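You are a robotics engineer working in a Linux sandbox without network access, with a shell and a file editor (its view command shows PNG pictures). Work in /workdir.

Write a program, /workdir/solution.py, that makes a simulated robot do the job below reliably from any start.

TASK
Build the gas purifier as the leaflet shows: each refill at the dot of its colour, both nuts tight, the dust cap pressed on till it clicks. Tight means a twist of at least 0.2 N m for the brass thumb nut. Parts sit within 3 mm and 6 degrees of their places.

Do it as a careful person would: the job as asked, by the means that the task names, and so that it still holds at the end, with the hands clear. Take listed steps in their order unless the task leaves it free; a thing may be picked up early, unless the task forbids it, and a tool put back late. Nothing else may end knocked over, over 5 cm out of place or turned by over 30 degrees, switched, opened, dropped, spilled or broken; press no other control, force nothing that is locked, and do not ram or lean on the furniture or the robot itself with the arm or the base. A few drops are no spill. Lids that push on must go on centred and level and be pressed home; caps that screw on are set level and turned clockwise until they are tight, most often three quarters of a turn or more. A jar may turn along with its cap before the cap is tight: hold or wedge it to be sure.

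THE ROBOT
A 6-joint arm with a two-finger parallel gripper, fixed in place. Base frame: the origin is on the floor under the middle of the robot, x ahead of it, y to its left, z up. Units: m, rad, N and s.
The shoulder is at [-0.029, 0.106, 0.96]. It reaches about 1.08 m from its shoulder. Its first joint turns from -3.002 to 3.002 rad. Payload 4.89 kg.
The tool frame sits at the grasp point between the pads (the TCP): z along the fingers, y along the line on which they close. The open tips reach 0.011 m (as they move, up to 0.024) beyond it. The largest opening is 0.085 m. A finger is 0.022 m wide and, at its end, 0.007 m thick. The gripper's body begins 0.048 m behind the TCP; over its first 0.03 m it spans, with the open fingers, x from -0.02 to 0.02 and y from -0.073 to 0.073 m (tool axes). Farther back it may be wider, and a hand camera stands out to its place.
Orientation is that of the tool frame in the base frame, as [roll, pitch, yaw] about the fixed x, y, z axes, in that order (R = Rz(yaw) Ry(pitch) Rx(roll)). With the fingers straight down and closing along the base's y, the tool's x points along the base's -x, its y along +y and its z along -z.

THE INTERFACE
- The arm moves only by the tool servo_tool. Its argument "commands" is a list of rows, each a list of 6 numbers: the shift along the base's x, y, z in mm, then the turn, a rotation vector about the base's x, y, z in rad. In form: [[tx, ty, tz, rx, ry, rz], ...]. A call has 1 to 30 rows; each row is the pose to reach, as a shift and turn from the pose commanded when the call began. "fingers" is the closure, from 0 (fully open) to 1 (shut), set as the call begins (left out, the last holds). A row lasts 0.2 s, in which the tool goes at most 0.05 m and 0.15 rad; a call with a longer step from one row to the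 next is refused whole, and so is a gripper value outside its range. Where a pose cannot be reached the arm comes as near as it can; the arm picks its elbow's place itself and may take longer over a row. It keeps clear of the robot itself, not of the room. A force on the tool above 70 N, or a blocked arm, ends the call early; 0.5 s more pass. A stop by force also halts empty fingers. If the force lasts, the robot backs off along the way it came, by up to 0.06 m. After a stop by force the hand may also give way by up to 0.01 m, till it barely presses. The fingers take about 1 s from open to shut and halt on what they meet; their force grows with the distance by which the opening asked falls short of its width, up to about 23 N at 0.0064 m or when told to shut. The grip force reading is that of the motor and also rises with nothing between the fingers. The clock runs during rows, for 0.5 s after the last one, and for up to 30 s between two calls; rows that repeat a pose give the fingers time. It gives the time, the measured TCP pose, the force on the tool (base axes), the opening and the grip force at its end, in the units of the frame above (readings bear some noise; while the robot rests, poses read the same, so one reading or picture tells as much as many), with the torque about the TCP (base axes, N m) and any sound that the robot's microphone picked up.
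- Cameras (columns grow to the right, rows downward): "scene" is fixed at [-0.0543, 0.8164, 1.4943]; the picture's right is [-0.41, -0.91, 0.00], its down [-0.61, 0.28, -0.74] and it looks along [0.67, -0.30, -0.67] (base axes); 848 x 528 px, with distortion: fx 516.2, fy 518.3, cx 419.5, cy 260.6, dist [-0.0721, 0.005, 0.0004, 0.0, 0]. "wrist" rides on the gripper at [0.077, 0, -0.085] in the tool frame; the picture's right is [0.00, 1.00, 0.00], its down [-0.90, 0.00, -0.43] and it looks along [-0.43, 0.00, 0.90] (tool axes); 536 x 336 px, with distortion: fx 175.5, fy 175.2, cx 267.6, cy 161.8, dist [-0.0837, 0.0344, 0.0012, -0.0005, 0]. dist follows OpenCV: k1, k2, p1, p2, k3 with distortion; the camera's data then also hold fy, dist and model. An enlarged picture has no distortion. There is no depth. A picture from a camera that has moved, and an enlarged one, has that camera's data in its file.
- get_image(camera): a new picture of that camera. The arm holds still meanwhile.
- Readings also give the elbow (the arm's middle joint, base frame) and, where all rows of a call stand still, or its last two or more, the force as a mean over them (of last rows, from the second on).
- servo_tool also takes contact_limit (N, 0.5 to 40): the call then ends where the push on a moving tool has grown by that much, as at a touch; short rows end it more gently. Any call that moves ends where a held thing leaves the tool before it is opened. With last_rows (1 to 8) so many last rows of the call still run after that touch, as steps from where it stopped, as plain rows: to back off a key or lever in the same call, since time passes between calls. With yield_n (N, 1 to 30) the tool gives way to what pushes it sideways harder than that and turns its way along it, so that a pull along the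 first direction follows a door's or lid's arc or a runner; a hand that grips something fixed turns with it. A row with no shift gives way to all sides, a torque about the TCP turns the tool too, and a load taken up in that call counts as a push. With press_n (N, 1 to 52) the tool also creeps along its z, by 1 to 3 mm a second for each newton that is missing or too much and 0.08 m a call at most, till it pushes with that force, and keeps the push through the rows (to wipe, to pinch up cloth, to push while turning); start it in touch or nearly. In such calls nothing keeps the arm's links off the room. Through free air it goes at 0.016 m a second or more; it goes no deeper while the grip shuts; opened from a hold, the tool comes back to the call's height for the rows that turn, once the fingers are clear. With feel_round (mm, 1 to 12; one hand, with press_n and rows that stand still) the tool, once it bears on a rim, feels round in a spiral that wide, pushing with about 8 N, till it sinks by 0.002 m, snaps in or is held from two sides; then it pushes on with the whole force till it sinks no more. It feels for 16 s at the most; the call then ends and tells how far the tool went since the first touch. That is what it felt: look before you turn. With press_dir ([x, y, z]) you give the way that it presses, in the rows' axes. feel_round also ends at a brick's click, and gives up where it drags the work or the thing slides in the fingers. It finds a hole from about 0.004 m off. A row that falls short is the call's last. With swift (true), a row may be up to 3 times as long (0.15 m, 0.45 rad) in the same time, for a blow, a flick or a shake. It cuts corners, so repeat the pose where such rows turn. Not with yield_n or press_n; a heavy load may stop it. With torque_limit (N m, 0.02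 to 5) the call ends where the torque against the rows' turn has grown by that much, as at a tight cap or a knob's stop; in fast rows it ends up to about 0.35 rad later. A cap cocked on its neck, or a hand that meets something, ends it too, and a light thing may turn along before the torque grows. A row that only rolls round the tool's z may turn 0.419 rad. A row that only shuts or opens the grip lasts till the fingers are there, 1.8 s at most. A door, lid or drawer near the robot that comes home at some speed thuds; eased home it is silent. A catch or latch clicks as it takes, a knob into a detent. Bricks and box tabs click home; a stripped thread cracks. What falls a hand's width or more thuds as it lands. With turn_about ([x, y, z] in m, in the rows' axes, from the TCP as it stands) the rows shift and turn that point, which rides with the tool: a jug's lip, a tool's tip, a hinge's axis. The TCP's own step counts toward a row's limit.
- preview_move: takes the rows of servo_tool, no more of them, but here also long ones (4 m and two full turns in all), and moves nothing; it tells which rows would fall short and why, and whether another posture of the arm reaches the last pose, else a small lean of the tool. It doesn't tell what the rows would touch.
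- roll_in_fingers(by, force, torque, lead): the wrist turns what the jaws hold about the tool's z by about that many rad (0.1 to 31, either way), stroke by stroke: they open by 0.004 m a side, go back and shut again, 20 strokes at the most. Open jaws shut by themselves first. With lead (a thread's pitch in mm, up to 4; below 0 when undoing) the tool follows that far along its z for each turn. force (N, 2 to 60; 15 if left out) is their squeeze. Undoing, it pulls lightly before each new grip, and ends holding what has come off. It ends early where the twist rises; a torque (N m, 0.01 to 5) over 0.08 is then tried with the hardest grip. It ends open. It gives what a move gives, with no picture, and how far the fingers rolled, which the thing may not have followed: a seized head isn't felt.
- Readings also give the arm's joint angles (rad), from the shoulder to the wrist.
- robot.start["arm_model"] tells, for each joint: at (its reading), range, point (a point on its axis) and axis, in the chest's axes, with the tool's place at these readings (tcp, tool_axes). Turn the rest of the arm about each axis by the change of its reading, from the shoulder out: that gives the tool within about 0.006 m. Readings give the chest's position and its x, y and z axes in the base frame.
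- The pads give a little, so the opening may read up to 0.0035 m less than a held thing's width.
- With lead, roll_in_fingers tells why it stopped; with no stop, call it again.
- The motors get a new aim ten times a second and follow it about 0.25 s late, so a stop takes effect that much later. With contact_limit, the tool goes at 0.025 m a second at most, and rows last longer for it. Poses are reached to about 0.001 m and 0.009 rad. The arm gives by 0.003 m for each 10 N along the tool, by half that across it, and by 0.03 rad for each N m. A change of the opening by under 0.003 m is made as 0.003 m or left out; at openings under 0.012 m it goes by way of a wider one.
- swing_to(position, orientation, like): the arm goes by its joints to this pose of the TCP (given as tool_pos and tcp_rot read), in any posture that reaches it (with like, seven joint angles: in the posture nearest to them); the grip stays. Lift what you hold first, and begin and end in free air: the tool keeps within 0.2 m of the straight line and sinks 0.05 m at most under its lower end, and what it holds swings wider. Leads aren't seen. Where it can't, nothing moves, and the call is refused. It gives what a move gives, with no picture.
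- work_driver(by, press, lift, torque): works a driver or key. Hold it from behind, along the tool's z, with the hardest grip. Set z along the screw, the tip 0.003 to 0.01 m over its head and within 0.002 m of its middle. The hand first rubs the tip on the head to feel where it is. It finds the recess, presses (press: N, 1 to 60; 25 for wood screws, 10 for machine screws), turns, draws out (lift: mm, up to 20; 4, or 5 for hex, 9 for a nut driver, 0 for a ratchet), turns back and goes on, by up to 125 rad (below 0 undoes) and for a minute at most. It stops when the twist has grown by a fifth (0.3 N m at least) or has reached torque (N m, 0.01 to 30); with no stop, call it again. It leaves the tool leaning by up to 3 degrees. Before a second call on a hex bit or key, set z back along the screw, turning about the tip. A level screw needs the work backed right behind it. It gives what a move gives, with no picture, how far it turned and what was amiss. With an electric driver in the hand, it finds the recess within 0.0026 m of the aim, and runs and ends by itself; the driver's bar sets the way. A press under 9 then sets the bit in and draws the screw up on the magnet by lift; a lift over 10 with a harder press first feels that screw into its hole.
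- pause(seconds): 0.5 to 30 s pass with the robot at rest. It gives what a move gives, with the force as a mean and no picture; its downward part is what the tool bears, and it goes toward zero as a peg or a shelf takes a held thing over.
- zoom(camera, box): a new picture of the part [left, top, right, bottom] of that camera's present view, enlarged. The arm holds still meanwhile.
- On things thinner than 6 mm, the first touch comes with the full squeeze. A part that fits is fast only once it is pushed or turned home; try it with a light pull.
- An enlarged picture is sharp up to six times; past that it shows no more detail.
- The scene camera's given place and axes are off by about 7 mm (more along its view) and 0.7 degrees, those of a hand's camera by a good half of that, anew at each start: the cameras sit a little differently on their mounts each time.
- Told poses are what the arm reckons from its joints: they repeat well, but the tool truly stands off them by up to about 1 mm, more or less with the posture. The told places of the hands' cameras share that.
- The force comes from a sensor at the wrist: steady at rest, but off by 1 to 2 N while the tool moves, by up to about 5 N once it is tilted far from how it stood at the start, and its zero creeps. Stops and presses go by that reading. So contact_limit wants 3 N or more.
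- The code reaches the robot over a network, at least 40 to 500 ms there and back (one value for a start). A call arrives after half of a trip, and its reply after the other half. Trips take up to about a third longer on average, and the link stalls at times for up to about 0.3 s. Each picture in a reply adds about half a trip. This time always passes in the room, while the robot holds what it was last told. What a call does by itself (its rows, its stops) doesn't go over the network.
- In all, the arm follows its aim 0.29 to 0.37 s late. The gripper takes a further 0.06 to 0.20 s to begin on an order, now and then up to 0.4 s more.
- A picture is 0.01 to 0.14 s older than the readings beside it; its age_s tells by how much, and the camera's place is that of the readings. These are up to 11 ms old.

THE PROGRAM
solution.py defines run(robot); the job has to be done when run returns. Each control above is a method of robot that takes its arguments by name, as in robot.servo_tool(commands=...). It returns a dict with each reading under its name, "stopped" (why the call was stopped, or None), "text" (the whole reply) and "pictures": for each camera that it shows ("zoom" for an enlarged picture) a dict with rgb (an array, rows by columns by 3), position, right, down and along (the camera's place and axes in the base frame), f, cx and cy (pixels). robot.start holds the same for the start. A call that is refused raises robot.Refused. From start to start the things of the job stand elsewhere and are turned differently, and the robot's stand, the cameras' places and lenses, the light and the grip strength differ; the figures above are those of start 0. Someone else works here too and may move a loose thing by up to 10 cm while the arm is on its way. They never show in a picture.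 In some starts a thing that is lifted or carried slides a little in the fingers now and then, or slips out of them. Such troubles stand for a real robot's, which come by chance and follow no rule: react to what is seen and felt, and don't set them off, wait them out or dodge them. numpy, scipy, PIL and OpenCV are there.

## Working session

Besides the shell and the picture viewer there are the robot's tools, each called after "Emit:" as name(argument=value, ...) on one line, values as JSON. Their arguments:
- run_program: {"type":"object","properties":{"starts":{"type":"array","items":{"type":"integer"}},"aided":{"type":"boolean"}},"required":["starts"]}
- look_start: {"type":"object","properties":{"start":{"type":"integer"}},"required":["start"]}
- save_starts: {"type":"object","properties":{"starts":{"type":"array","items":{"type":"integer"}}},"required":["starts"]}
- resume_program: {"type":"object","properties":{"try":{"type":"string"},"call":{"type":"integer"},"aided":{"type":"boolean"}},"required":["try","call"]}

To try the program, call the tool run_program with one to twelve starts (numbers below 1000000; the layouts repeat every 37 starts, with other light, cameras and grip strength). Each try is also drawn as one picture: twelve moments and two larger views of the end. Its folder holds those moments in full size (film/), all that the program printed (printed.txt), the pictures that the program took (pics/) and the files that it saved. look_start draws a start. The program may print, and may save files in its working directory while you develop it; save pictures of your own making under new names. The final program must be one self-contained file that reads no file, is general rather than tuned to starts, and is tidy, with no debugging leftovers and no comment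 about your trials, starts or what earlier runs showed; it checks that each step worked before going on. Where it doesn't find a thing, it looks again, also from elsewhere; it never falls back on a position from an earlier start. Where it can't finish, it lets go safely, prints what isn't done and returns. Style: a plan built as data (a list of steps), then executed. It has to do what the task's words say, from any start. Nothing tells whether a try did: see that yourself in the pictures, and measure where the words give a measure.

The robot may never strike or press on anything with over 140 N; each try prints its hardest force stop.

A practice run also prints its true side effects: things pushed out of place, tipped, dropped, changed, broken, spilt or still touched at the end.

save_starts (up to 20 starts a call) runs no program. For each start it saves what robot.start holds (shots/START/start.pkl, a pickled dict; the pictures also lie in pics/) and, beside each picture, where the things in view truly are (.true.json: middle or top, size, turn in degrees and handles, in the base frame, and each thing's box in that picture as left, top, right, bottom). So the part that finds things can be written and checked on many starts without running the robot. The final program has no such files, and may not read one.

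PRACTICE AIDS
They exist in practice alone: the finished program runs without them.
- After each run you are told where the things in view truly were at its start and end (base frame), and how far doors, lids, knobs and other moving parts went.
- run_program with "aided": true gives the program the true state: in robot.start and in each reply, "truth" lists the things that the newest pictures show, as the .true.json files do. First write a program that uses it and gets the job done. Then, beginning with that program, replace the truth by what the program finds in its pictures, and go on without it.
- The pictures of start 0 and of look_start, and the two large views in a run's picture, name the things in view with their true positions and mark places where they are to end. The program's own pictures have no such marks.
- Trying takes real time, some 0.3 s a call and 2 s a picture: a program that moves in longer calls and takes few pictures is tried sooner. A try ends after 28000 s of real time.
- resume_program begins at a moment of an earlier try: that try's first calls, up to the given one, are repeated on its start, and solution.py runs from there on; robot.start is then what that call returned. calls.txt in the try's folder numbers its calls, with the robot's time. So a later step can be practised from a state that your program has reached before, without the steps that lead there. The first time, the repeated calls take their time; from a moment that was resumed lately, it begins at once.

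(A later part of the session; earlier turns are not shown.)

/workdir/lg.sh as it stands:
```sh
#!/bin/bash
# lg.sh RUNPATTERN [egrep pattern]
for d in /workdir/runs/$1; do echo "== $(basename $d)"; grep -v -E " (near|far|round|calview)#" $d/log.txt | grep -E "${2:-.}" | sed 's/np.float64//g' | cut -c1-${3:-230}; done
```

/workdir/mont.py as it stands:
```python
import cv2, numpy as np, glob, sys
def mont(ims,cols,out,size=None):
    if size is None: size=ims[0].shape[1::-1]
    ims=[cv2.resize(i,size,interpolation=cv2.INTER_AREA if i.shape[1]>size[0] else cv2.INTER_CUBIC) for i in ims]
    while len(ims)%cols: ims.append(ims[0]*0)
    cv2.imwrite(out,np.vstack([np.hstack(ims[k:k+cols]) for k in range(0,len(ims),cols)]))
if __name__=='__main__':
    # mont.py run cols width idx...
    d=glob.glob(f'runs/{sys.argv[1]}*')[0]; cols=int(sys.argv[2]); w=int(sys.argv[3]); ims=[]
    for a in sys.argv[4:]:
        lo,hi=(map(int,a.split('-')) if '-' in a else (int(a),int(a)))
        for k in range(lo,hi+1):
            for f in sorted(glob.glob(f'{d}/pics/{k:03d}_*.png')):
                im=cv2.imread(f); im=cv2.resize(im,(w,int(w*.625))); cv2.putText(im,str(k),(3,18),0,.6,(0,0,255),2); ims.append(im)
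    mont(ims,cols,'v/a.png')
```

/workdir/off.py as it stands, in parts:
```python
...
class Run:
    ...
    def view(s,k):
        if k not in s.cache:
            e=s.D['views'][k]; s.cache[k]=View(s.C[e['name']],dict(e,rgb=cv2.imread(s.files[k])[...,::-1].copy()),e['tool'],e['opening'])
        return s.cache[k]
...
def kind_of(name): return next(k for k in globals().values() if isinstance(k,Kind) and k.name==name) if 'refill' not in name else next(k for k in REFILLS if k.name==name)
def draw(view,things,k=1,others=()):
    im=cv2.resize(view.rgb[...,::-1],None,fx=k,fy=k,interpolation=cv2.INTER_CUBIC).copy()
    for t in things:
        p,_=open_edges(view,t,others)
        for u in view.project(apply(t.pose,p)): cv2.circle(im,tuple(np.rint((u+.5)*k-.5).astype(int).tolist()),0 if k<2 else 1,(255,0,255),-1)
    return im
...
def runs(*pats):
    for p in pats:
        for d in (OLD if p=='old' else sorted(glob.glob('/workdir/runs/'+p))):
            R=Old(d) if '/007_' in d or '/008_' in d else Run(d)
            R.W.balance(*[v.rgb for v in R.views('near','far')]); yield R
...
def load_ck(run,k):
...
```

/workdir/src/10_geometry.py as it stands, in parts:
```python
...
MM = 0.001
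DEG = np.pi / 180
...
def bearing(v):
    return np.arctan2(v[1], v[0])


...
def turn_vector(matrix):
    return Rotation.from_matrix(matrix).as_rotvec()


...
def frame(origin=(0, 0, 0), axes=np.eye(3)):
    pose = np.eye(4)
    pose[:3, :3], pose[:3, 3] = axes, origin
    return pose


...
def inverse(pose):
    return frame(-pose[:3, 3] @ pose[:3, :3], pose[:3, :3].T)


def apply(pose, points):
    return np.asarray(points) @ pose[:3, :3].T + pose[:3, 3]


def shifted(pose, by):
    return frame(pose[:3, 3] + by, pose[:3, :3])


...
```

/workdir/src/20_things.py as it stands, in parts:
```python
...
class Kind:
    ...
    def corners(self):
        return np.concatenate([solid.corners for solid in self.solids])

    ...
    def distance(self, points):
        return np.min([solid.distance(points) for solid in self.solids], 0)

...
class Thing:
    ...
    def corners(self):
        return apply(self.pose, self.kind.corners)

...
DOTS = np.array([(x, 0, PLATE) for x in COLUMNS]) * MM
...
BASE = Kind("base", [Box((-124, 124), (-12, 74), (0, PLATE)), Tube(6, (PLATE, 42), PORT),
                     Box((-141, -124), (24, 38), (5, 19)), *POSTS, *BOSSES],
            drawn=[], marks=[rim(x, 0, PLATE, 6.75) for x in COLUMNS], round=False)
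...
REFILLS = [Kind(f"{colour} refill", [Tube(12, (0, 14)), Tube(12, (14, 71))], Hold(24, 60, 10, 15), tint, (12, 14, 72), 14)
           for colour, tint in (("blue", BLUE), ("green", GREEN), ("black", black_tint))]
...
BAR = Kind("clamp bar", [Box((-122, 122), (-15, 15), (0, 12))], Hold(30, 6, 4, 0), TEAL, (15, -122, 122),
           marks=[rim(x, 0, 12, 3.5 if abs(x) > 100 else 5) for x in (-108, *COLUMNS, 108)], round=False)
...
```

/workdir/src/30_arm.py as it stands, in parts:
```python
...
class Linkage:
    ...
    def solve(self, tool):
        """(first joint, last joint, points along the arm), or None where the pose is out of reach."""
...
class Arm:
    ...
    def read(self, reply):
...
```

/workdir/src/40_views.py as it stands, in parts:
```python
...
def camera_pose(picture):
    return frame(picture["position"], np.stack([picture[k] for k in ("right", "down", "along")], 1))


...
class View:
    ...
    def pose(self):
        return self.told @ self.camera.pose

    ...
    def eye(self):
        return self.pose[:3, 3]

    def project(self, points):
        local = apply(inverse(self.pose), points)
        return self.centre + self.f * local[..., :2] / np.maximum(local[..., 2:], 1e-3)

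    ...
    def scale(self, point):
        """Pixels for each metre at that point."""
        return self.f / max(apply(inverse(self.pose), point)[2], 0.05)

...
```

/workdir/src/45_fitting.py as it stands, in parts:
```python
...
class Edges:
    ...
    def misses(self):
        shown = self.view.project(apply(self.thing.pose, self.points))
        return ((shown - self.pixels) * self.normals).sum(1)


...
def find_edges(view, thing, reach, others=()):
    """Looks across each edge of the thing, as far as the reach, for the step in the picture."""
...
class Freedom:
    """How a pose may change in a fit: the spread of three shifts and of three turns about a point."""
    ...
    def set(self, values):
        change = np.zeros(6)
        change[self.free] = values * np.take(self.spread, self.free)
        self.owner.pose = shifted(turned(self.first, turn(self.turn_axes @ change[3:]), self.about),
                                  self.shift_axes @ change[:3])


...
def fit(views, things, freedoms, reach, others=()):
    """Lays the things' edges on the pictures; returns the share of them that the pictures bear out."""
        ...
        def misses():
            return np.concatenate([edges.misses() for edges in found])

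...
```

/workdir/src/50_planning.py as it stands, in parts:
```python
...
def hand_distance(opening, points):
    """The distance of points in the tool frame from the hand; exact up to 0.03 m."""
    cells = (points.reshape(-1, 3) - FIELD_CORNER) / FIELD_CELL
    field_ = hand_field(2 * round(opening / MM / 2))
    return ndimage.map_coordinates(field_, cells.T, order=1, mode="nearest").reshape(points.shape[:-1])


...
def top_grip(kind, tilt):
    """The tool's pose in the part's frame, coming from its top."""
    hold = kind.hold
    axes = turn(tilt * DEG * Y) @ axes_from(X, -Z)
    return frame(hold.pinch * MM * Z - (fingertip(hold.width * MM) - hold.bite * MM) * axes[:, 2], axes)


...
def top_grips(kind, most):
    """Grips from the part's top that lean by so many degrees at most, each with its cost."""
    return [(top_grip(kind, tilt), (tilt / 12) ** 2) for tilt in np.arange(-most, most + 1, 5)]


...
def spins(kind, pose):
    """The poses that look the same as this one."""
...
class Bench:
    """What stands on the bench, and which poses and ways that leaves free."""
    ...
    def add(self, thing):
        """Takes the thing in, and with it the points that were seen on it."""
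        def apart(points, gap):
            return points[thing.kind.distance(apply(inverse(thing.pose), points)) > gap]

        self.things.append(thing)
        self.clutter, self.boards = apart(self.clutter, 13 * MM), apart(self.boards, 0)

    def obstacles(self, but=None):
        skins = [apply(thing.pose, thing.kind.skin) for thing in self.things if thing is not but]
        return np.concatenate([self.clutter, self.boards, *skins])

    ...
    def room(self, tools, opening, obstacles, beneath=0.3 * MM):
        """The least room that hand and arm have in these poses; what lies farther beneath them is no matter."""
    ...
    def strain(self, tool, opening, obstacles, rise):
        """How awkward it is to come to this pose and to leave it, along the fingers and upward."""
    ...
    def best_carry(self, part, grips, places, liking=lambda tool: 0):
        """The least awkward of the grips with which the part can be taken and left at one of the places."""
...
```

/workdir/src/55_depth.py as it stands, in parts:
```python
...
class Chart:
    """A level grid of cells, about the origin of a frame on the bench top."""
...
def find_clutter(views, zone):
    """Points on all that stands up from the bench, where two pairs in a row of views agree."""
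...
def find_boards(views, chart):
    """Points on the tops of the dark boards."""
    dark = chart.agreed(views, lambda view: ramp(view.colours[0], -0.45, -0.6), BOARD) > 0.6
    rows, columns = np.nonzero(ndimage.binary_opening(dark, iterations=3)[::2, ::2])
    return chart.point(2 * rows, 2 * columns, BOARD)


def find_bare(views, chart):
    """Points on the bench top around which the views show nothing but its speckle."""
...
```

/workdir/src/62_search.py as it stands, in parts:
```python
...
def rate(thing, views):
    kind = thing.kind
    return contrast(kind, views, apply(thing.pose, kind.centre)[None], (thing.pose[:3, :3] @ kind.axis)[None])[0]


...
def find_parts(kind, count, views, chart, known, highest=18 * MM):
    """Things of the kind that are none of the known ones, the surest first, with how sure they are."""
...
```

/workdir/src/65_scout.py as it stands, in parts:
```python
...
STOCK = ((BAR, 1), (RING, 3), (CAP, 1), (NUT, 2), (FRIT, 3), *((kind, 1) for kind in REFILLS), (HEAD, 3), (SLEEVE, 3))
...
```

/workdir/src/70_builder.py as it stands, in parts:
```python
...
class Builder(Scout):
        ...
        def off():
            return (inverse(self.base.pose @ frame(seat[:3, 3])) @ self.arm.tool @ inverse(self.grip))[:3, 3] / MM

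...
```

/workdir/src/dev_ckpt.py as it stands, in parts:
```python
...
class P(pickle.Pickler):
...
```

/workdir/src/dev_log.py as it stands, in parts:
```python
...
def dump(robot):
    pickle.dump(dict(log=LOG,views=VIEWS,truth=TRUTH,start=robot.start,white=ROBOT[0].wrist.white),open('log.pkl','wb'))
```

```bash
cd /workdir && cat > v/t10.py <<'E'
exec(open('/workdir/off.py').read())
for R in [Run(d) for d in sorted(glob.glob('/workdir/runs/031_start[05]'))]:
    for e in R.log:
        if e['tag'] in('over','load','part','base','check') :
            d=R.D['views'][e['view']]; told=camera_pose(d); t=told@inverse(R.W.mount); L=inverse(d['tool'])@t
            print(R.d[-10:],e['tag'],e['view'],np.round(L[:3,3]/MM,2),np.round(turn_vector(L[:3,:3])/MM,1))
E
timeout 500 python3 v/t10.py | head -70
```

```text
031_start0 part 24 [ 0.5  -0.33  0.09] [-1.4 -0.1 -1.1]
031_start0 load 25 [ 0.2  -0.31 -0.08] [-1.4 -1.9 -0.8]
031_start0 base 26 [ 0.34  1.73 -0.26] [ 0.7 -0.1 -0.6]
031_start0 load 27 [0.47 1.98 0.09] [ 2.  -1.5 -1.3]
031_start0 base 28 [0.46 1.98 0.08] [ 2.1 -1.6 -1.3]
031_start0 check 29 [0.51 1.55 0.08] [ 0.2 -0.  -1.3]
031_start0 base 51 [0.37 1.48 0.12] [ 0.7  0.1 -0.3]
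031_start0 base 52 [0.09 1.58 0.1 ] [ 0.8  1.  -0.7]
031_start0 over 53 [0.1 1.6 0.2] [ 0.6  1.1 -0.7]
031_start0 load 54 [ 0.44  1.6  -0.18] [ 1.3  0.4 -0.9]
031_start0 base 62 [0.32 1.22 0.1 ] [ 0.8  0.7 -1.5]
031_start0 base 63 [ 0.32  1.46 -0.18] [ 0.5  0.3 -0.1]
031_start0 over 64 [ 0.23  1.43 -0.09] [ 0.4  0.1 -0.2]
031_start0 load 65 [-0.07  1.16 -0.08] [0.7 0.1 0.5]
031_start0 part 70 [ 0.98 -0.6  -0.43] [-0.5 -2.4  0.2]
031_start0 load 71 [ 1.03 -0.53 -0.32] [-1.6 -2.9  1. ]
031_start0 base 72 [-0.13  1.22  0.07] [ 0.5 -0.1 -1. ]
031_start0 load 73 [-0.04  1.21 -0.27] [ 0.1 -0.1 -0.6]
031_start0 base 74 [-0.04  1.21 -0.27] [ 0.1 -0.2 -0.5]
031_start0 load 75 [-0.12  1.15  0.06] [ 0.7 -0.6 -0.4]
031_start0 check 76 [-0.06  1.2  -0.14] [ 0.6 -0.6 -0.3]
031_start0 part 80 [ 0.87 -0.71 -0.28] [-0.8 -1.8 -1.1]
031_start0 load 81 [ 0.82 -0.56 -0.1 ] [-0.5 -3.8 -1.1]
031_start0 base 82 [ 0.35  1.49 -0.44] [ 0.6 -0.9 -0.2]
031_start0 load 83 [ 0.32  1.78 -0.21] [ 2.   0.5 -1.1]
031_start0 base 84 [ 0.31  1.76 -0.22] [ 2.2  0.3 -1. ]
031_start0 load 85 [ 0.39  1.56 -0.3 ] [ 1.8 -0.6  0. ]
031_start0 check 86 [ 0.27  1.65 -0.24] [ 2.1 -0.9 -0.1]
031_start0 part 90 [ 0.95 -0.23  0.05] [-0.9 -1.5 -1.1]
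031_start0 load 91 [ 0.96 -0.42 -0.19] [-1.7 -2.1 -0.6]
031_start0 base 92 [-0.18  0.95 -0.33] [ 0.7 -0.7 -0.4]
031_start0 load 93 [-0.03  1.35 -0.19] [ 0.1 -1.  -0.5]
031_start0 base 94 [-0.04  1.34 -0.19] [ 0.2 -1.1 -0.5]
031_start0 load 95 [-0.41  1.14 -0.11] [-0.1  0.1 -0.3]
031_start0 check 96 [-0.04  0.98 -0.29] [-0.8 -0.2 -0.5]
031_start0 part 100 [ 2.23  0.36 -0.84] [ 1.1 -4.5  0.3]
031_start0 load 101 [ 2.55  0.01 -0.57] [ 0.6 -3.9 -1.7]
031_start0 base 102 [0.21 1.43 0.46] [ 0.5  0.7 -0.9]
031_start0 load 103 [0.44 1.76 0.36] [ 1.8  0.2 -0.1]
031_start0 base 104 [0.42 1.75 0.26] [ 1.8  0.2 -0.1]
031_start0 load 105 [ 0.16  1.44 -0.01] [-0.1 -0.8 -0.7]
031_start0 check 106 [0.31 1.3  0.63] [-0.  -0.1 -0.5]
031_start0 part 110 [ 1.37 -0.46 -0.39] [-1.2 -3.2 -1. ]
031_start0 load 111 [ 1.21 -0.91 -0.51] [-1.1 -2.8 -0.7]
031_start0 base 112 [0.61 1.43 0.4 ] [ 0.4 -0.3 -1.4]
031_start0 load 113 [ 0.94  1.77 -0.04] [0.4 0.3 0.5]
031_start0 base 114 [ 0.9   1.76 -0.15] [0.6 0.1 0.5]
031_start0 load 115 [0.37 1.49 0.1 ] [ 1.5  1.  -1. ]
031_start0 check 116 [0.48 1.67 0.07] [ 0.9 -0.9 -1.4]
031_start0 part 120 [ 1.99  1.05 -0.22] [ 1.9 -3.   0.5]
031_start0 load 121 [2.25 1.15 0.02] [ 1.8 -3.2  0.6]
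031_start5 part 24 [ 0.27  0.59 -0.42] [-2.  -0.1 -1.6]
031_start5 load 25 [ 0.35  0.4  -0.4 ] [-1.6  0.1  0.2]
031_start5 base 26 [ 0.03  1.78 -0.53] [-0.9 -1.  -1.3]
031_start5 load 27 [ 0.12  1.82 -0.21] [-0.4 -1.3 -1. ]
031_start5 base 28 [ 0.12  1.84 -0.2 ] [-0.6 -1.2 -1. ]
031_start5 check 29 [ 0.01  1.93 -0.31] [-1.7 -0.8 -1.6]
031_start5 part 66 [ 0.2  -0.   -0.34] [-1.3  1.6 -1.6]
031_start5 load 67 [-0.06 -0.02 -0.46] [ 0.1  1.  -1.4]
031_start5 base 68 [ 0.27  0.59 -0.41] [-0.7  1.4 -1.2]
031_start5 load 69 [ 0.24  0.61 -0.07] [-0.4  1.2 -1. ]
031_start5 base 70 [ 0.26  0.61 -0.16] [-0.3  1.3 -1.1]
031_start5 load 71 [0.22 0.33 0.05] [ 0.  -0.  -1.4]
031_start5 check 72 [0.18 0.4  0.02] [ 0.3 -0.2 -1.4]
031_start5 part 76 [ 0.4   0.3  -0.45] [-1.5 -0.1 -0.8]
031_start5 load 77 [ 0.35  0.2  -0.12] [-0.9  0.3 -0.5]
031_start5 base 78 [ 0.31  0.41 -0.49] [-0.3  1.9 -1.3]
031_start5 load 79 [ 0.47  0.44 -0.24] [-0.5  1.2  0.3]
031_start5 base 80 [ 0.48  0.43 -0.23] [-0.4  1.3  0.3]
031_start5 load 81 [ 0.12  0.28 -0.21] [-0.2  0.3  0.1]
```

```bash
cd /workdir && cat > v/t11.py <<'E'
exec(open('/workdir/off.py').read())
for R in [Run(d) for d in sorted(glob.glob('/workdir/runs/031_start*'))]:
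    V=[d for d in R.D['views'] if d['name']=='wrist']
    T=np.array([d['tool'] for d in V]); C=np.array([camera_pose(d) for d in V])
    dp=C[:,:3,3]-T[:,:3,3]
    A=np.concatenate([T[:,:3,:3],np.tile(np.eye(3),(len(T),1,1))],2).reshape(-1,6)
    for cols in (3,6):
        x,*_=np.linalg.lstsq(A[:,:cols],dp.ravel(),rcond=None); r=(A[:,:cols]@x-dp.ravel()).reshape(-1,3)/MM
        print(R.n,cols,np.round(x/MM,2),'rms',np.round(r.std(0),2),'max',np.round(np.abs(r).max(0),2))
    # rotation
    M=R.W.mount[:3,:3]; e=np.array([turn_vector(c[:3,:3]@(t[:3,:3]@M).T) for c,t in zip(C,T)])
    for cols in (3,6):
        x,*_=np.linalg.lstsq(A[:,:cols],e.ravel(),rcond=None); r=(A[:,:cols]@x-e.ravel()).reshape(-1,3)/MM
        print(R.n,'rot',cols,np.round(x/MM,2),'rms',np.round(r.std(0),2),'max',np.round(np.abs(r).max(0),2))
E
timeout 500 python3 v/t11.py; cat start0/pics/000_wrist.json
```

```text
0 3 [ 76.6   -0.56 -84.07] rms [0.52 0.34 0.19] max [1.92 1.66 0.53]
0 6 [ 7.686e+01 -1.000e-02 -8.455e+01  1.100e+00 -7.800e-01 -4.500e-01] rms [0.18 0.19 0.18] max [0.52 0.46 0.51]
0 rot 3 [-0.12 -1.69 -0.32] rms [0.75 0.92 0.66] max [2.93 2.38 1.79]
0 rot 6 [ 0.65 -1.68 -0.34  1.51  0.69  0.09] rms [0.67 0.72 0.64] max [1.51 2.02 1.65]
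1 3 [ 77.83  -0.2  -84.16] rms [0.61 0.4  0.22] max [1.56 2.18 0.57]
1 6 [ 7.681e+01 -4.000e-02 -8.440e+01 -3.300e-01 -1.360e+00 -3.200e-01] rms [0.16 0.19 0.18] max [0.46 0.51 0.61]
1 rot 3 [-1.77  1.96  1.42] rms [0.82 0.82 0.67] max [3.07 2.29 1.56]
1 rot 6 [-2.15  1.    2.68 -1.48 -0.11  1.21] rms [0.63 0.64 0.66] max [1.79 1.58 1.48]
2 3 [ 77.86  -0.4  -84.26] rms [0.39 0.32 0.24] max [1.6  1.9  0.71]
2 6 [ 7.689e+01 -1.000e-02 -8.445e+01 -3.600e-01 -1.090e+00 -3.000e-01] rms [0.17 0.18 0.21] max [0.47 0.6  0.78]
2 rot 3 [-1.5  -0.14 -0.47] rms [0.65 0.73 0.64] max [1.89 2.31 1.89]
2 rot 6 [-0.77 -0.28 -0.24  0.39  0.7   0.32] rms [0.62 0.7  0.62] max [1.73 2.22 1.78]
5 3 [ 7.785e+01 -5.000e-02 -8.419e+01] rms [0.47 0.36 0.25] max [1.85 1.44 0.73]
5 6 [ 7.688e+01 -2.000e-02 -8.430e+01 -7.600e-01 -8.800e-01 -1.700e-01] rms [0.19 0.19 0.21] max [0.58 0.72 0.96]
5 rot 3 [-0.63 -0.05 -0.58] rms [0.87 0.73 0.83] max [2.56 2.   5.88]
5 rot 6 [ 0.38 -0.18  0.68  0.66  0.95  1.32] rms [0.7  0.67 0.83] max [1.86 1.84 5.81]
{"position": [0.1874, 0.3443, 1.0905], "right": [-0.0029, 1.0, 0.0011], "down": [0.9025, 0.0021, 0.4307], "along": [0.4307, 0.0022, -0.9025], "f": 175.5, "cx": 267.6, "cy": 161.8, "fy": 175.2, "dist": [-0.0837, 0.0344, 0.0012, -0.0005, 0], "model": "radial", "age_s": 0.028}
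```

```bash
cd /workdir && cat > v/t12.py <<'E'
exec(open('/workdir/off.py').read())
for R in [Run(d) for d in sorted(glob.glob('/workdir/runs/031_start*'))]:
  for mode in ('told','tool','mixed'):
    R.cache={}; R.W.pose=np.eye(4)
    def V(k):
        v=R.view(k); t=camera_pose(R.D['views'][k]); m=v.tool@R.W.mount
        v.told={'told':t,'tool':m,'mixed':frame(v.tool[:3,3]+t[:3,:3]@R.W.mount[:3,:3].T@R.W.mount[:3,3],t[:3,:3])}[mode]; return v
    views=[V(e['view']) for e in R.log if e['tag']=='calview']; base=Thing(BASE,R.base.pose.copy())
    seen = [(view, view.project(apply(pose, DOTS[:2]))) for view, pose in zip(views, map(sight_base, views)) if pose is not None]
    fr=lambda:[Freedom(R.W, (0.005,) * 3 + (0.01,) * 3, np.zeros(3)),Freedom(base, (0.02, 0.02, 0.02, 0, 0, 0.1), base.middle)]
    solve(lambda: np.concatenate([(view.project(apply(base.pose, DOTS[:2])) - at).ravel() for view, at in seen]),fr(), np.zeros(10), lambda miss: 1 / (1 + (miss / 5) ** 2), 6)
    sh=fit(views,[base],fr(),1.5*MM)
    res=np.concatenate([(lambda e:e.misses()/v.scale(base.middle))(find_edges(v,base,.001)) for v in views])/MM
    out=[]
    for e in R.log:
        if e['tag']=='base':
            v=V(e['view']); b=Thing(BASE,base.pose.copy()); s=fit([v],[b],[Freedom(b,(.003,.003,.0001,0,0,.03),b.middle)],.0025,[Thing(kind_of(n),p) for n,p in e['all'] if n!='base'])
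            L=inverse(base.pose)@b.pose
            if s>.6: out.append([*(apply(L,[0,.034,0])-[0,.034,0])[:2]/MM,bearing(L[:3,0])/MM])
    out=np.array(out)
    print(R.n,mode,'share %.2f rms %.3f z %.2f'%(sh,res.std(),base.pose[2,3]/MM),'cam',np.round((R.W.mount@R.W.pose)[:3,3]/MM,1),'base mean',np.round(out.mean(0),2),'sd',np.round(out.std(0),2),len(out))
E
timeout 550 python3 v/t12.py
```

```text
0 told share 1.00 rms 0.108 z 751.00 cam [ 72.5   1.  -87.9] base mean [-0.12 -0.03  0.15] sd [0.34 0.22 0.83] 16
0 tool share 1.00 rms 0.106 z 751.33 cam [ 73.2   2.2 -87.9] base mean [-0.27 -0.02 -0.35] sd [0.26 0.26 0.86] 16
0 mixed share 1.00 rms 0.049 z 750.86 cam [ 73.7   1.2 -87.7] base mean [-0.16 -0.02  0.42] sd [0.14 0.19 0.81] 16
1 told share 0.98 rms 0.112 z 750.15 cam [ 75.6  -1.4 -84.1] base mean [-0.4  -0.2   0.13] sd [0.17 0.17 0.6 ] 18
1 tool share 0.99 rms 0.115 z 750.61 cam [ 74.3  -0.6 -85.3] base mean [-0.12 -0.05  0.1 ] sd [0.16 0.21 0.83] 18
1 mixed share 1.00 rms 0.091 z 750.54 cam [ 74.9  -0.3 -85. ] base mean [-0.01 -0.15  0.07] sd [0.16 0.19 0.62] 18
2 told share 1.00 rms 0.080 z 750.11 cam [ 78.8   3.  -87.3] base mean [ 0.32 -0.07 -0.01] sd [0.21 0.23 0.54] 18
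2 tool share 0.97 rms 0.148 z 750.81 cam [ 79.5   3.1 -88.1] base mean [ 0.83 -0.42  0.48] sd [0.42 0.54 0.88] 18
2 mixed share 0.98 rms 0.106 z 750.65 cam [ 79.3   3.2 -87.9] base mean [ 0.66 -0.24  0.11] sd [0.47 0.43 1.21] 18
5 told share 1.00 rms 0.095 z 749.89 cam [ 78.3  -3.9 -88.7] base mean [0.19 0.04 0.33] sd [0.19 0.17 0.52] 26
5 tool share 0.91 rms 0.156 z 750.73 cam [ 76.9  -2.9 -89.9] base mean [-0.15  0.23  0.28] sd [0.26 0.33 0.88] 26
5 mixed share 0.95 rms 0.139 z 750.44 cam [ 77.3  -2.7 -89.5] base mean [ 0.14  0.16 -0.03] sd [0.16 0.13 0.52] 26
```

```bash
cd /workdir
./lg.sh '031_start5' '' 220 | grep -v -E "found|base#" | tail -n +232; ./lg.sh '031_start[012]' '' 200 | awk '/^==/{print;f=0} /STEP 10 /{f=1} f' | grep -v "base#"
```

```text
1045.8 load#171 0.82 [0.00 -0.11 0.15] [0.95 -1.21 0.01] 35.20
1049.0 check#172 0.75 0.45 [-0.04 -0.43 -3.92]
1049.0 STEP 15 head at the black dot call 726
1056.0 seek#174 sleeve head 1.55 ((0.9), 0.72, True) [-0.05 -0.10 -0.21] 8.05 0.00
1056.0 carry 0.58 0.00 -140.00
1059.6 part#176 0.94 0.77 [0.29 0.12 0.07] 8.11
1062.9 down None [0.37 0.74 0.30]
1064.5 grip 35.20 39.80 [0.50 0.70 0.90]
1066.1 load#177 0.97 [-0.04 0.13 0.24] [1.55 -3.47 -0.01] 35.20
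1071.3 load#179 0.83 [-0.29 -0.15 0.29] [1.25 4.43 0.00] 35.20
1073.3 entry [-0.58 -0.32 10.89]
1075.7 insert None [0.10 -0.41 -2.90] [0.70 0.30 -0.20] [-0.07 0.07 0.02]
1075.7 load#181 0.78 [-0.22 -0.01 0.21] [1.03 -1.10 -0.01] 35.20
1079.0 check#182 0.79 0.48 [-0.24 -0.20 -4.08]
1079.0 STEP 16 clamp bar call 750
1085.7 seek#184 clamp bar 1.42 ((0.94), 0.54, False) [-0.99 0.16 -1.40] 0.58 2.01
1085.7 TROUBLE no grip
== 031_start0
 827.4 STEP 10 sleeve at the blue dot call 594
 836.8 seek#123 sleeve 1.37 ((0.79), 0.56, True) [-1.14 0.63 -1.27] -1.56 0.00
 836.8 TROUBLE no grip
 842.8 STEP 11 sleeve at the green dot call 602
 847.7 seek#126 sleeve 1.31 ((0.71), 0.6, True) [0.02 0.23 -2.95] -1.44 0.00
 847.7 TROUBLE no grip
== 031_start1
 946.6 STEP 10 sleeve at the blue dot call 711
 953.1 seek#129 sleeve 1.03 ((0.61), 0.4, True) [-0.07 -0.44 -2.14] -2.35 0.00
 953.1 TROUBLE no grip
 958.2 STEP 11 sleeve at the green dot call 719
 963.9 seek#132 sleeve 0.94 ((0.55), 0.36, True) [-1.34 -0.69 -0.70] -1.21 0.00
 963.9 carry 3.11 -15.00 -100.00
 967.1 part#134 0.53 0.42 [-0.33 0.45 -0.53] -1.75
 970.9 down None [0.15 0.07 0.01]
 972.2 grip 35.20 21.70 [0.30 0.50 0.70]
 973.8 load#135 0.57 [-0.53 -0.08 0.24] [-7.18 -3.42 1.84] 35.20
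 982.6 load#137 0.31 [0.32 0.44 -0.06] [-4.64 -2.05 1.26] 35.20
 984.3 entry [-0.33 0.54 93.20]
 995.7 insert stopped in row 20: [1.51 -1.00 0.19] [1.40 1.20 1.70] [-0.04 0.04 0.04]
 995.7 load#139 0.45 [-0.14 1.65 0.03] [-16.43 -3.82 4.38] 35.20
 998.9 check#140 0.70 0.48 [-0.12 -0.13 0.17]
 998.9 STEP 12 sleeve at the black dot call 744
1007.2 seek#142 sleeve 1.04 ((0.57), 0.48, True) [-0.52 0.54 1.26] 5.82 0.00
1007.2 carry 3.32 -15.00 -140.00
1010.4 part#144 0.51 0.52 [-0.52 0.11 0.25] 6.07
1014.1 down None [0.37 -0.01 -0.04]
1015.5 grip 35.90 22.10 [0.10 0.20 0.50]
1017.1 load#145 0.48 [-0.66 -0.04 -0.03] [-8.10 -0.68 2.12] 35.90
1019.1 heard heard: thud
1019.1 TROUBLE stopped in row 5: the held thing left the tool; the commanded pose is now the measured one
== 031_start2
 821.6 STEP 10 sleeve at the blue dot call 619
 828.2 seek#127 sleeve 1.29 ((0.77), 0.49, True) [-0.47 -0.29 -2.98] -1.97 0.00
 828.2 carry 2.96 -15.00 -50.00
 833.5 part#129 0.55 0.67 [0.59 0.09 -0.17] -2.14
 837.3 down None [0.28 -0.11 -0.06]
 838.7 grip 34.80 41.20 [1.40 -0.70 2.70]
 840.3 load#130 0.40 [-0.47 -0.22 0.09] [-2.59 -6.03 0.64] 34.80
 845.2 load#132 0.64 [1.00 0.69 -0.49] [-8.66 4.49 2.30] 34.80
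 847.1 entry [-0.26 -0.23 92.76]
 858.5 insert None [-0.03 0.28 -2.94] [1.30 -1.00 1.50] [0.07 0.18 0.04]
 858.5 load#134 0.71 [-0.07 0.28 -0.50] [-2.71 -2.45 0.77] 34.80
 861.5 check#135 0.52 0.25 [1.24 -1.19 -1.51]
 861.5 STEP 11 sleeve at the green dot call 644
 867.9 seek#137 sleeve 1.23 ((0.72), 0.48, True) [1.26 -1.61 -3.01] -1.56 0.00
 867.9 TROUBLE no grip
 872.2 STEP 12 sleeve at the black dot call 652
 877.7 seek#140 sleeve 1.06 ((0.6), 0.45, True) [-0.24 -0.06 0.57] 5.84 0.00
 877.7 TROUBLE no grip
```

View /workdir/runs/031_start5/film.png

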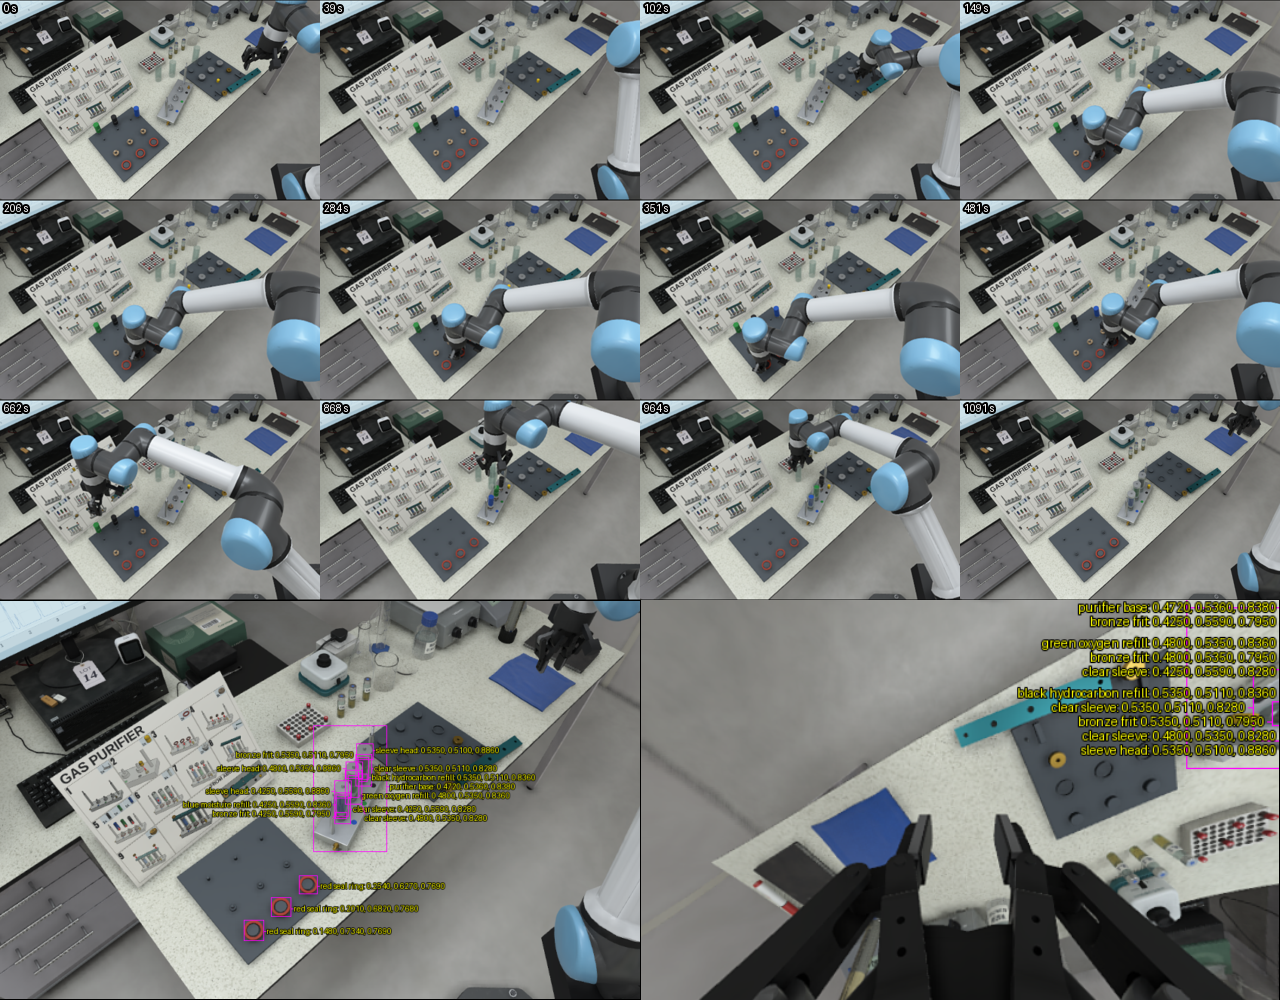

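```bash
cd /workdir
ls -la v/*.py v/*.pkl; cat v/t8.py; cat v/t7.py | head -40; ls runs | tr '\n' ' '; nproc; free -g | head -2
```

```text
-rw-r--r-- 1 agent agent 7134 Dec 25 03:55 v/cal.pkl
-rw-r--r-- 1 agent agent 1185 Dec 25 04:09 v/spread.py
-rw-r--r-- 1 agent agent  414 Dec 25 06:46 v/t10.py
-rw-r--r-- 1 agent agent  939 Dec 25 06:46 v/t11.py
-rw-r--r-- 1 agent agent 1691 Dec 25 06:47 v/t12.py
-rw-r--r-- 1 agent agent  874 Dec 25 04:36 v/t2.py
-rw-r--r-- 1 agent agent 1912 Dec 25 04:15 v/t3.py
-rw-r--r-- 1 agent agent  898 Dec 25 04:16 v/t4.py
-rw-r--r-- 1 agent agent 1439 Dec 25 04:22 v/t5.py
-rw-r--r-- 1 agent agent  740 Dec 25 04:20 v/t6.py
-rw-r--r-- 1 agent agent  390 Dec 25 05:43 v/t7.py
-rw-r--r-- 1 agent agent  328 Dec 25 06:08 v/t8.py
-rw-r--r-- 1 agent agent  745 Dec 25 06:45 v/t9.py
-rw-r--r-- 1 agent agent  260 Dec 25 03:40 v/x.pkl
exec(open('/workdir/off.py').read())
ims=[]
for r,ks in (('029_start1',(40,41,42)),('029_start4',(51,52,53,54))):
    R=Run(r)
    for k in ks:
        im=R.view(k).rgb[...,::-1].copy(); cv2.putText(im,'%d #%d'%(R.n,k),(3,18),0,.6,(0,0,255),2); ims.append(im)
    if len(ks)==3: ims.append(0*im)
mont(ims,4,'v/a.png',(480,300))
exec(open('/workdir/off.py').read())
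for r in sorted(glob.glob('runs/025_*')):
    B=load_ck(r[5:],3)
    for part in [t for t in B.bench.things if t.kind is RING]:
        places=[shifted(p,.007*Z) for p in spins(RING,B.base.pose@frame(np.array([0,34,26])*MM)) if p[2,2]>0]
        c=B.bench.best_carry(part,top_grips(RING,0),places); print(r,(part.pose[2,3]-B.bench.top)/MM,c and c.cost)
003_start9 004_start9 005_start9 006_start9 007_start14 007_start31 008_start11 008_start12 008_start13 008_start15 008_start21 008_start23 008_start24 008_start27 008_start29 008_start32 008_start6 008_start8 009_start0 009_start1 009_start2 009_start4 010_start1 011_start22 011_start24 011_start3 011_start8 012_start0 012_start1 012_start2 012_start4 013_start0 014_start0 015_start0 016_start0 017_start0 018_start0 019_start2 020_start2 021_start0 022_start0 023_start0 023_start1 023_start2 023_start4 024_start0 024_start1 024_start2 024_start4 025_start0 025_start1 025_start2 025_start4 026_start0 026_start1 026_start2 026_start4 027_start4 028_start4 029_start0 029_start1 029_start2 029_start4 030_start0 030_start1 030_start2 030_start4 031_start0 031_start1 031_start2 031_start5 2
               total        used        free      shared  buff/cache   available
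Mem:               3           0           3           0           0           3
```

```bash
cd /workdir && mkdir -p maps && cat > v/mkmaps.py <<'E'
exec(open('/workdir/off.py').read())
log=lambda *a,**k:None
exec(open('/workdir/src/dev_ckpt.py').read())
for R in runs(*sys.argv[1:]):
    views=R.views('near')+R.views('far'); far=R.views('far'); top=R.base.pose[2,3]
    if not far: print(R.n,'no far',set(e['tag'] for e in R.log)); continue
    b=Bench(R.arm.linkage,top); zone=R.zone; chart=Chart(zone,(0.62,0.33))
    b.clutter,b.boards,b.bare=find_clutter(far,zone),find_boards(views,chart),find_bare(views,chart); b.add(R.base)
    for kind,count in STOCK:
        for s,t in find_parts(kind,count,views,chart,b.things)[:count]: b.add(t)
    with open('maps/%02d.pkl'%R.n,'wb') as f: P(f).dump(b)
    print(R.n,len(b.things),len(b.clutter),len(b.bare),flush=True)
E
(timeout 560 python3 v/mkmaps.py old > v/o1.txt 2>&1 &) ; timeout 560 python3 v/mkmaps.py '011_*' '031_*' 030_start4; sleep 60; cat v/o1.txt
```

```text
22 20 7411 1049
24 20 7205 1231
3 20 7029 941
8 20 7070 1273
0 20 8148 1180
1 20 7410 1122
2 20 8129 1474
5 20 7388 1286
4 20 8214 936
6 no far {'near', 'scene', 'first', 'cal'}
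8 no far {'near', 'scene', 'first', 'cal'}
11 no far {'near', 'scene', 'first', 'cal'}
12 no far {'near', 'scene', 'first', 'cal'}
13 no far {'near', 'scene', 'first', 'cal'}
14 no far {'near', 'scene', 'first', 'cal'}
15 no far {'near', 'scene', 'first', 'cal'}
21 no far {'near', 'scene', 'first', 'cal'}
23 no far {'near', 'scene', 'first', 'cal'}
24 no far {'near', 'scene', 'first', 'cal'}
27 no far {'near', 'scene', 'first', 'cal'}
29 no far {'near', 'scene', 'first', 'cal'}
31 no far {'near', 'scene', 'first', 'cal'}
32 no far {'near', 'scene', 'first', 'cal'}
```

```bash
cd /workdir && cat > v/t13.py <<'E'
exec(open('/workdir/off.py').read())
B=load_ck('031_start0',9); b=B.bench
part=next(t for t in b.things if t.kind is REFILLS[2])
places=[p for p in spins(part.kind,B.base.pose@frame(np.array([60,34,49])*MM))]
c=b.best_carry(part,top_grips(part.kind,15),places,lambda tool: 1.5*(1+tool[:3,0]@B.base.pose[:3,1]))
print(c.cost,np.arcsin(c.grip[0,2])/DEG)
t=c.taken@c.grip; ob=b.obstacles(part)
for up in np.arange(0,.33,.025):
    T=shifted(t,up*Z); print('%.3f room %.1f load %.1f'%(up,b.room([T],.024,ob,.01)/MM,part.kind.distance(apply(c.grip@inverse(T),ob)).min()/MM), b.linkage.solve(T)[1])
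T=shifted(c.left@c.grip,(190-49)*MM*Z); print(b.room([T],.024,ob,.01)/MM,part.kind.distance(apply(c.grip@inverse(T),ob)).min()/MM, b.linkage.solve(T)[1])
B=load_ck('031_start5',16); b=B.bench
part=next(t for t in b.things if t.kind is BAR); print((part.corners[:,2]-b.top)/MM)
ob=b.obstacles(part)
for p in spins(BAR,part.pose):
    t=p@top_grip(BAR,0); print(b.strain(t,.04,ob,.19), b.room([t],.04,ob))
    near=ob[hand_distance(.04,apply(inverse(t),ob))<.003]; print(np.round(apply(inverse(p),near)/MM)[:8], (near[:8,2]-b.top)/MM)
E
timeout 300 python3 v/t13.py; ./lg.sh 031_start0 'carry|TROUBLE|STEP 9|load#12' | tail -8
```

```text
3.7584402293834307 14.999999999999998
0.000 room 6.5 load 0.2 -2.2330401117161096
0.025 room 7.3 load -8.6 -2.2330401117161096
0.050 room 16.8 load -10.5 -2.2330401117161096
0.075 room 309.1 load -2.5 -2.2330401117161096
0.100 room 334.1 load 13.4 -2.2330401117161096
0.125 room 359.1 load 38.3 -2.2330401117161096
0.150 room 374.1 load 63.2 -2.2330401117161096
0.175 room 367.5 load 88.1 -2.2330401117161096
 718.3 carry 2.74 -15.00 -50.00
 760.2 carry 2.19 -15.00 -70.00
 803.1 STEP 9 black refill at its dot call 579
 811.7 carry 2.40 10.00 -40.00
 824.4 load#121 0.75 [0.10 0.68 0.06] [-2.74 -4.78 -0.49] 24.20
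 824.4 TROUBLE there is no free way for the arm
 836.8 TROUBLE no grip
 847.7 TROUBLE no gripTraceback (most recent call last):
  File "/workdir/v/t13.py", line 9, in <module>
    T=shifted(t,up*Z); print('%.3f room %.1f load %.1f'%(up,b.room([T],.024,ob,.01)/MM,part.kind.distance(apply(c.grip@inverse(T),ob)).min()/MM), b.linkage.solve(T)[1])
                                                                                                                                                  ~~~~~~~~~~~~~~~~~~^^^
TypeError: 'NoneType' object is not subscriptable
```

```bash
cd /workdir && cp -r src src_old31 && cat > v/t14.py <<'E'
exec(open('/workdir/off.py').read())
R=Run('031_start5'); ims=[]
for e in R.log:
    if e['tag']=='load' and e['view'] in (67,97,117,127,137,147,157,159) or e['tag']=='seek' and e['view'] in(184,124,94,154):
        v=R.view(e['view']); T=[Thing(kind_of(n),p) for n,p in e['things']]
        ims.append(cv2.resize(draw(v,T,2),(640,400),interpolation=cv2.INTER_AREA))
mont(ims,3,'v/a.png')
E
timeout 100 python3 v/t14.py
```

```text
(no output)
```

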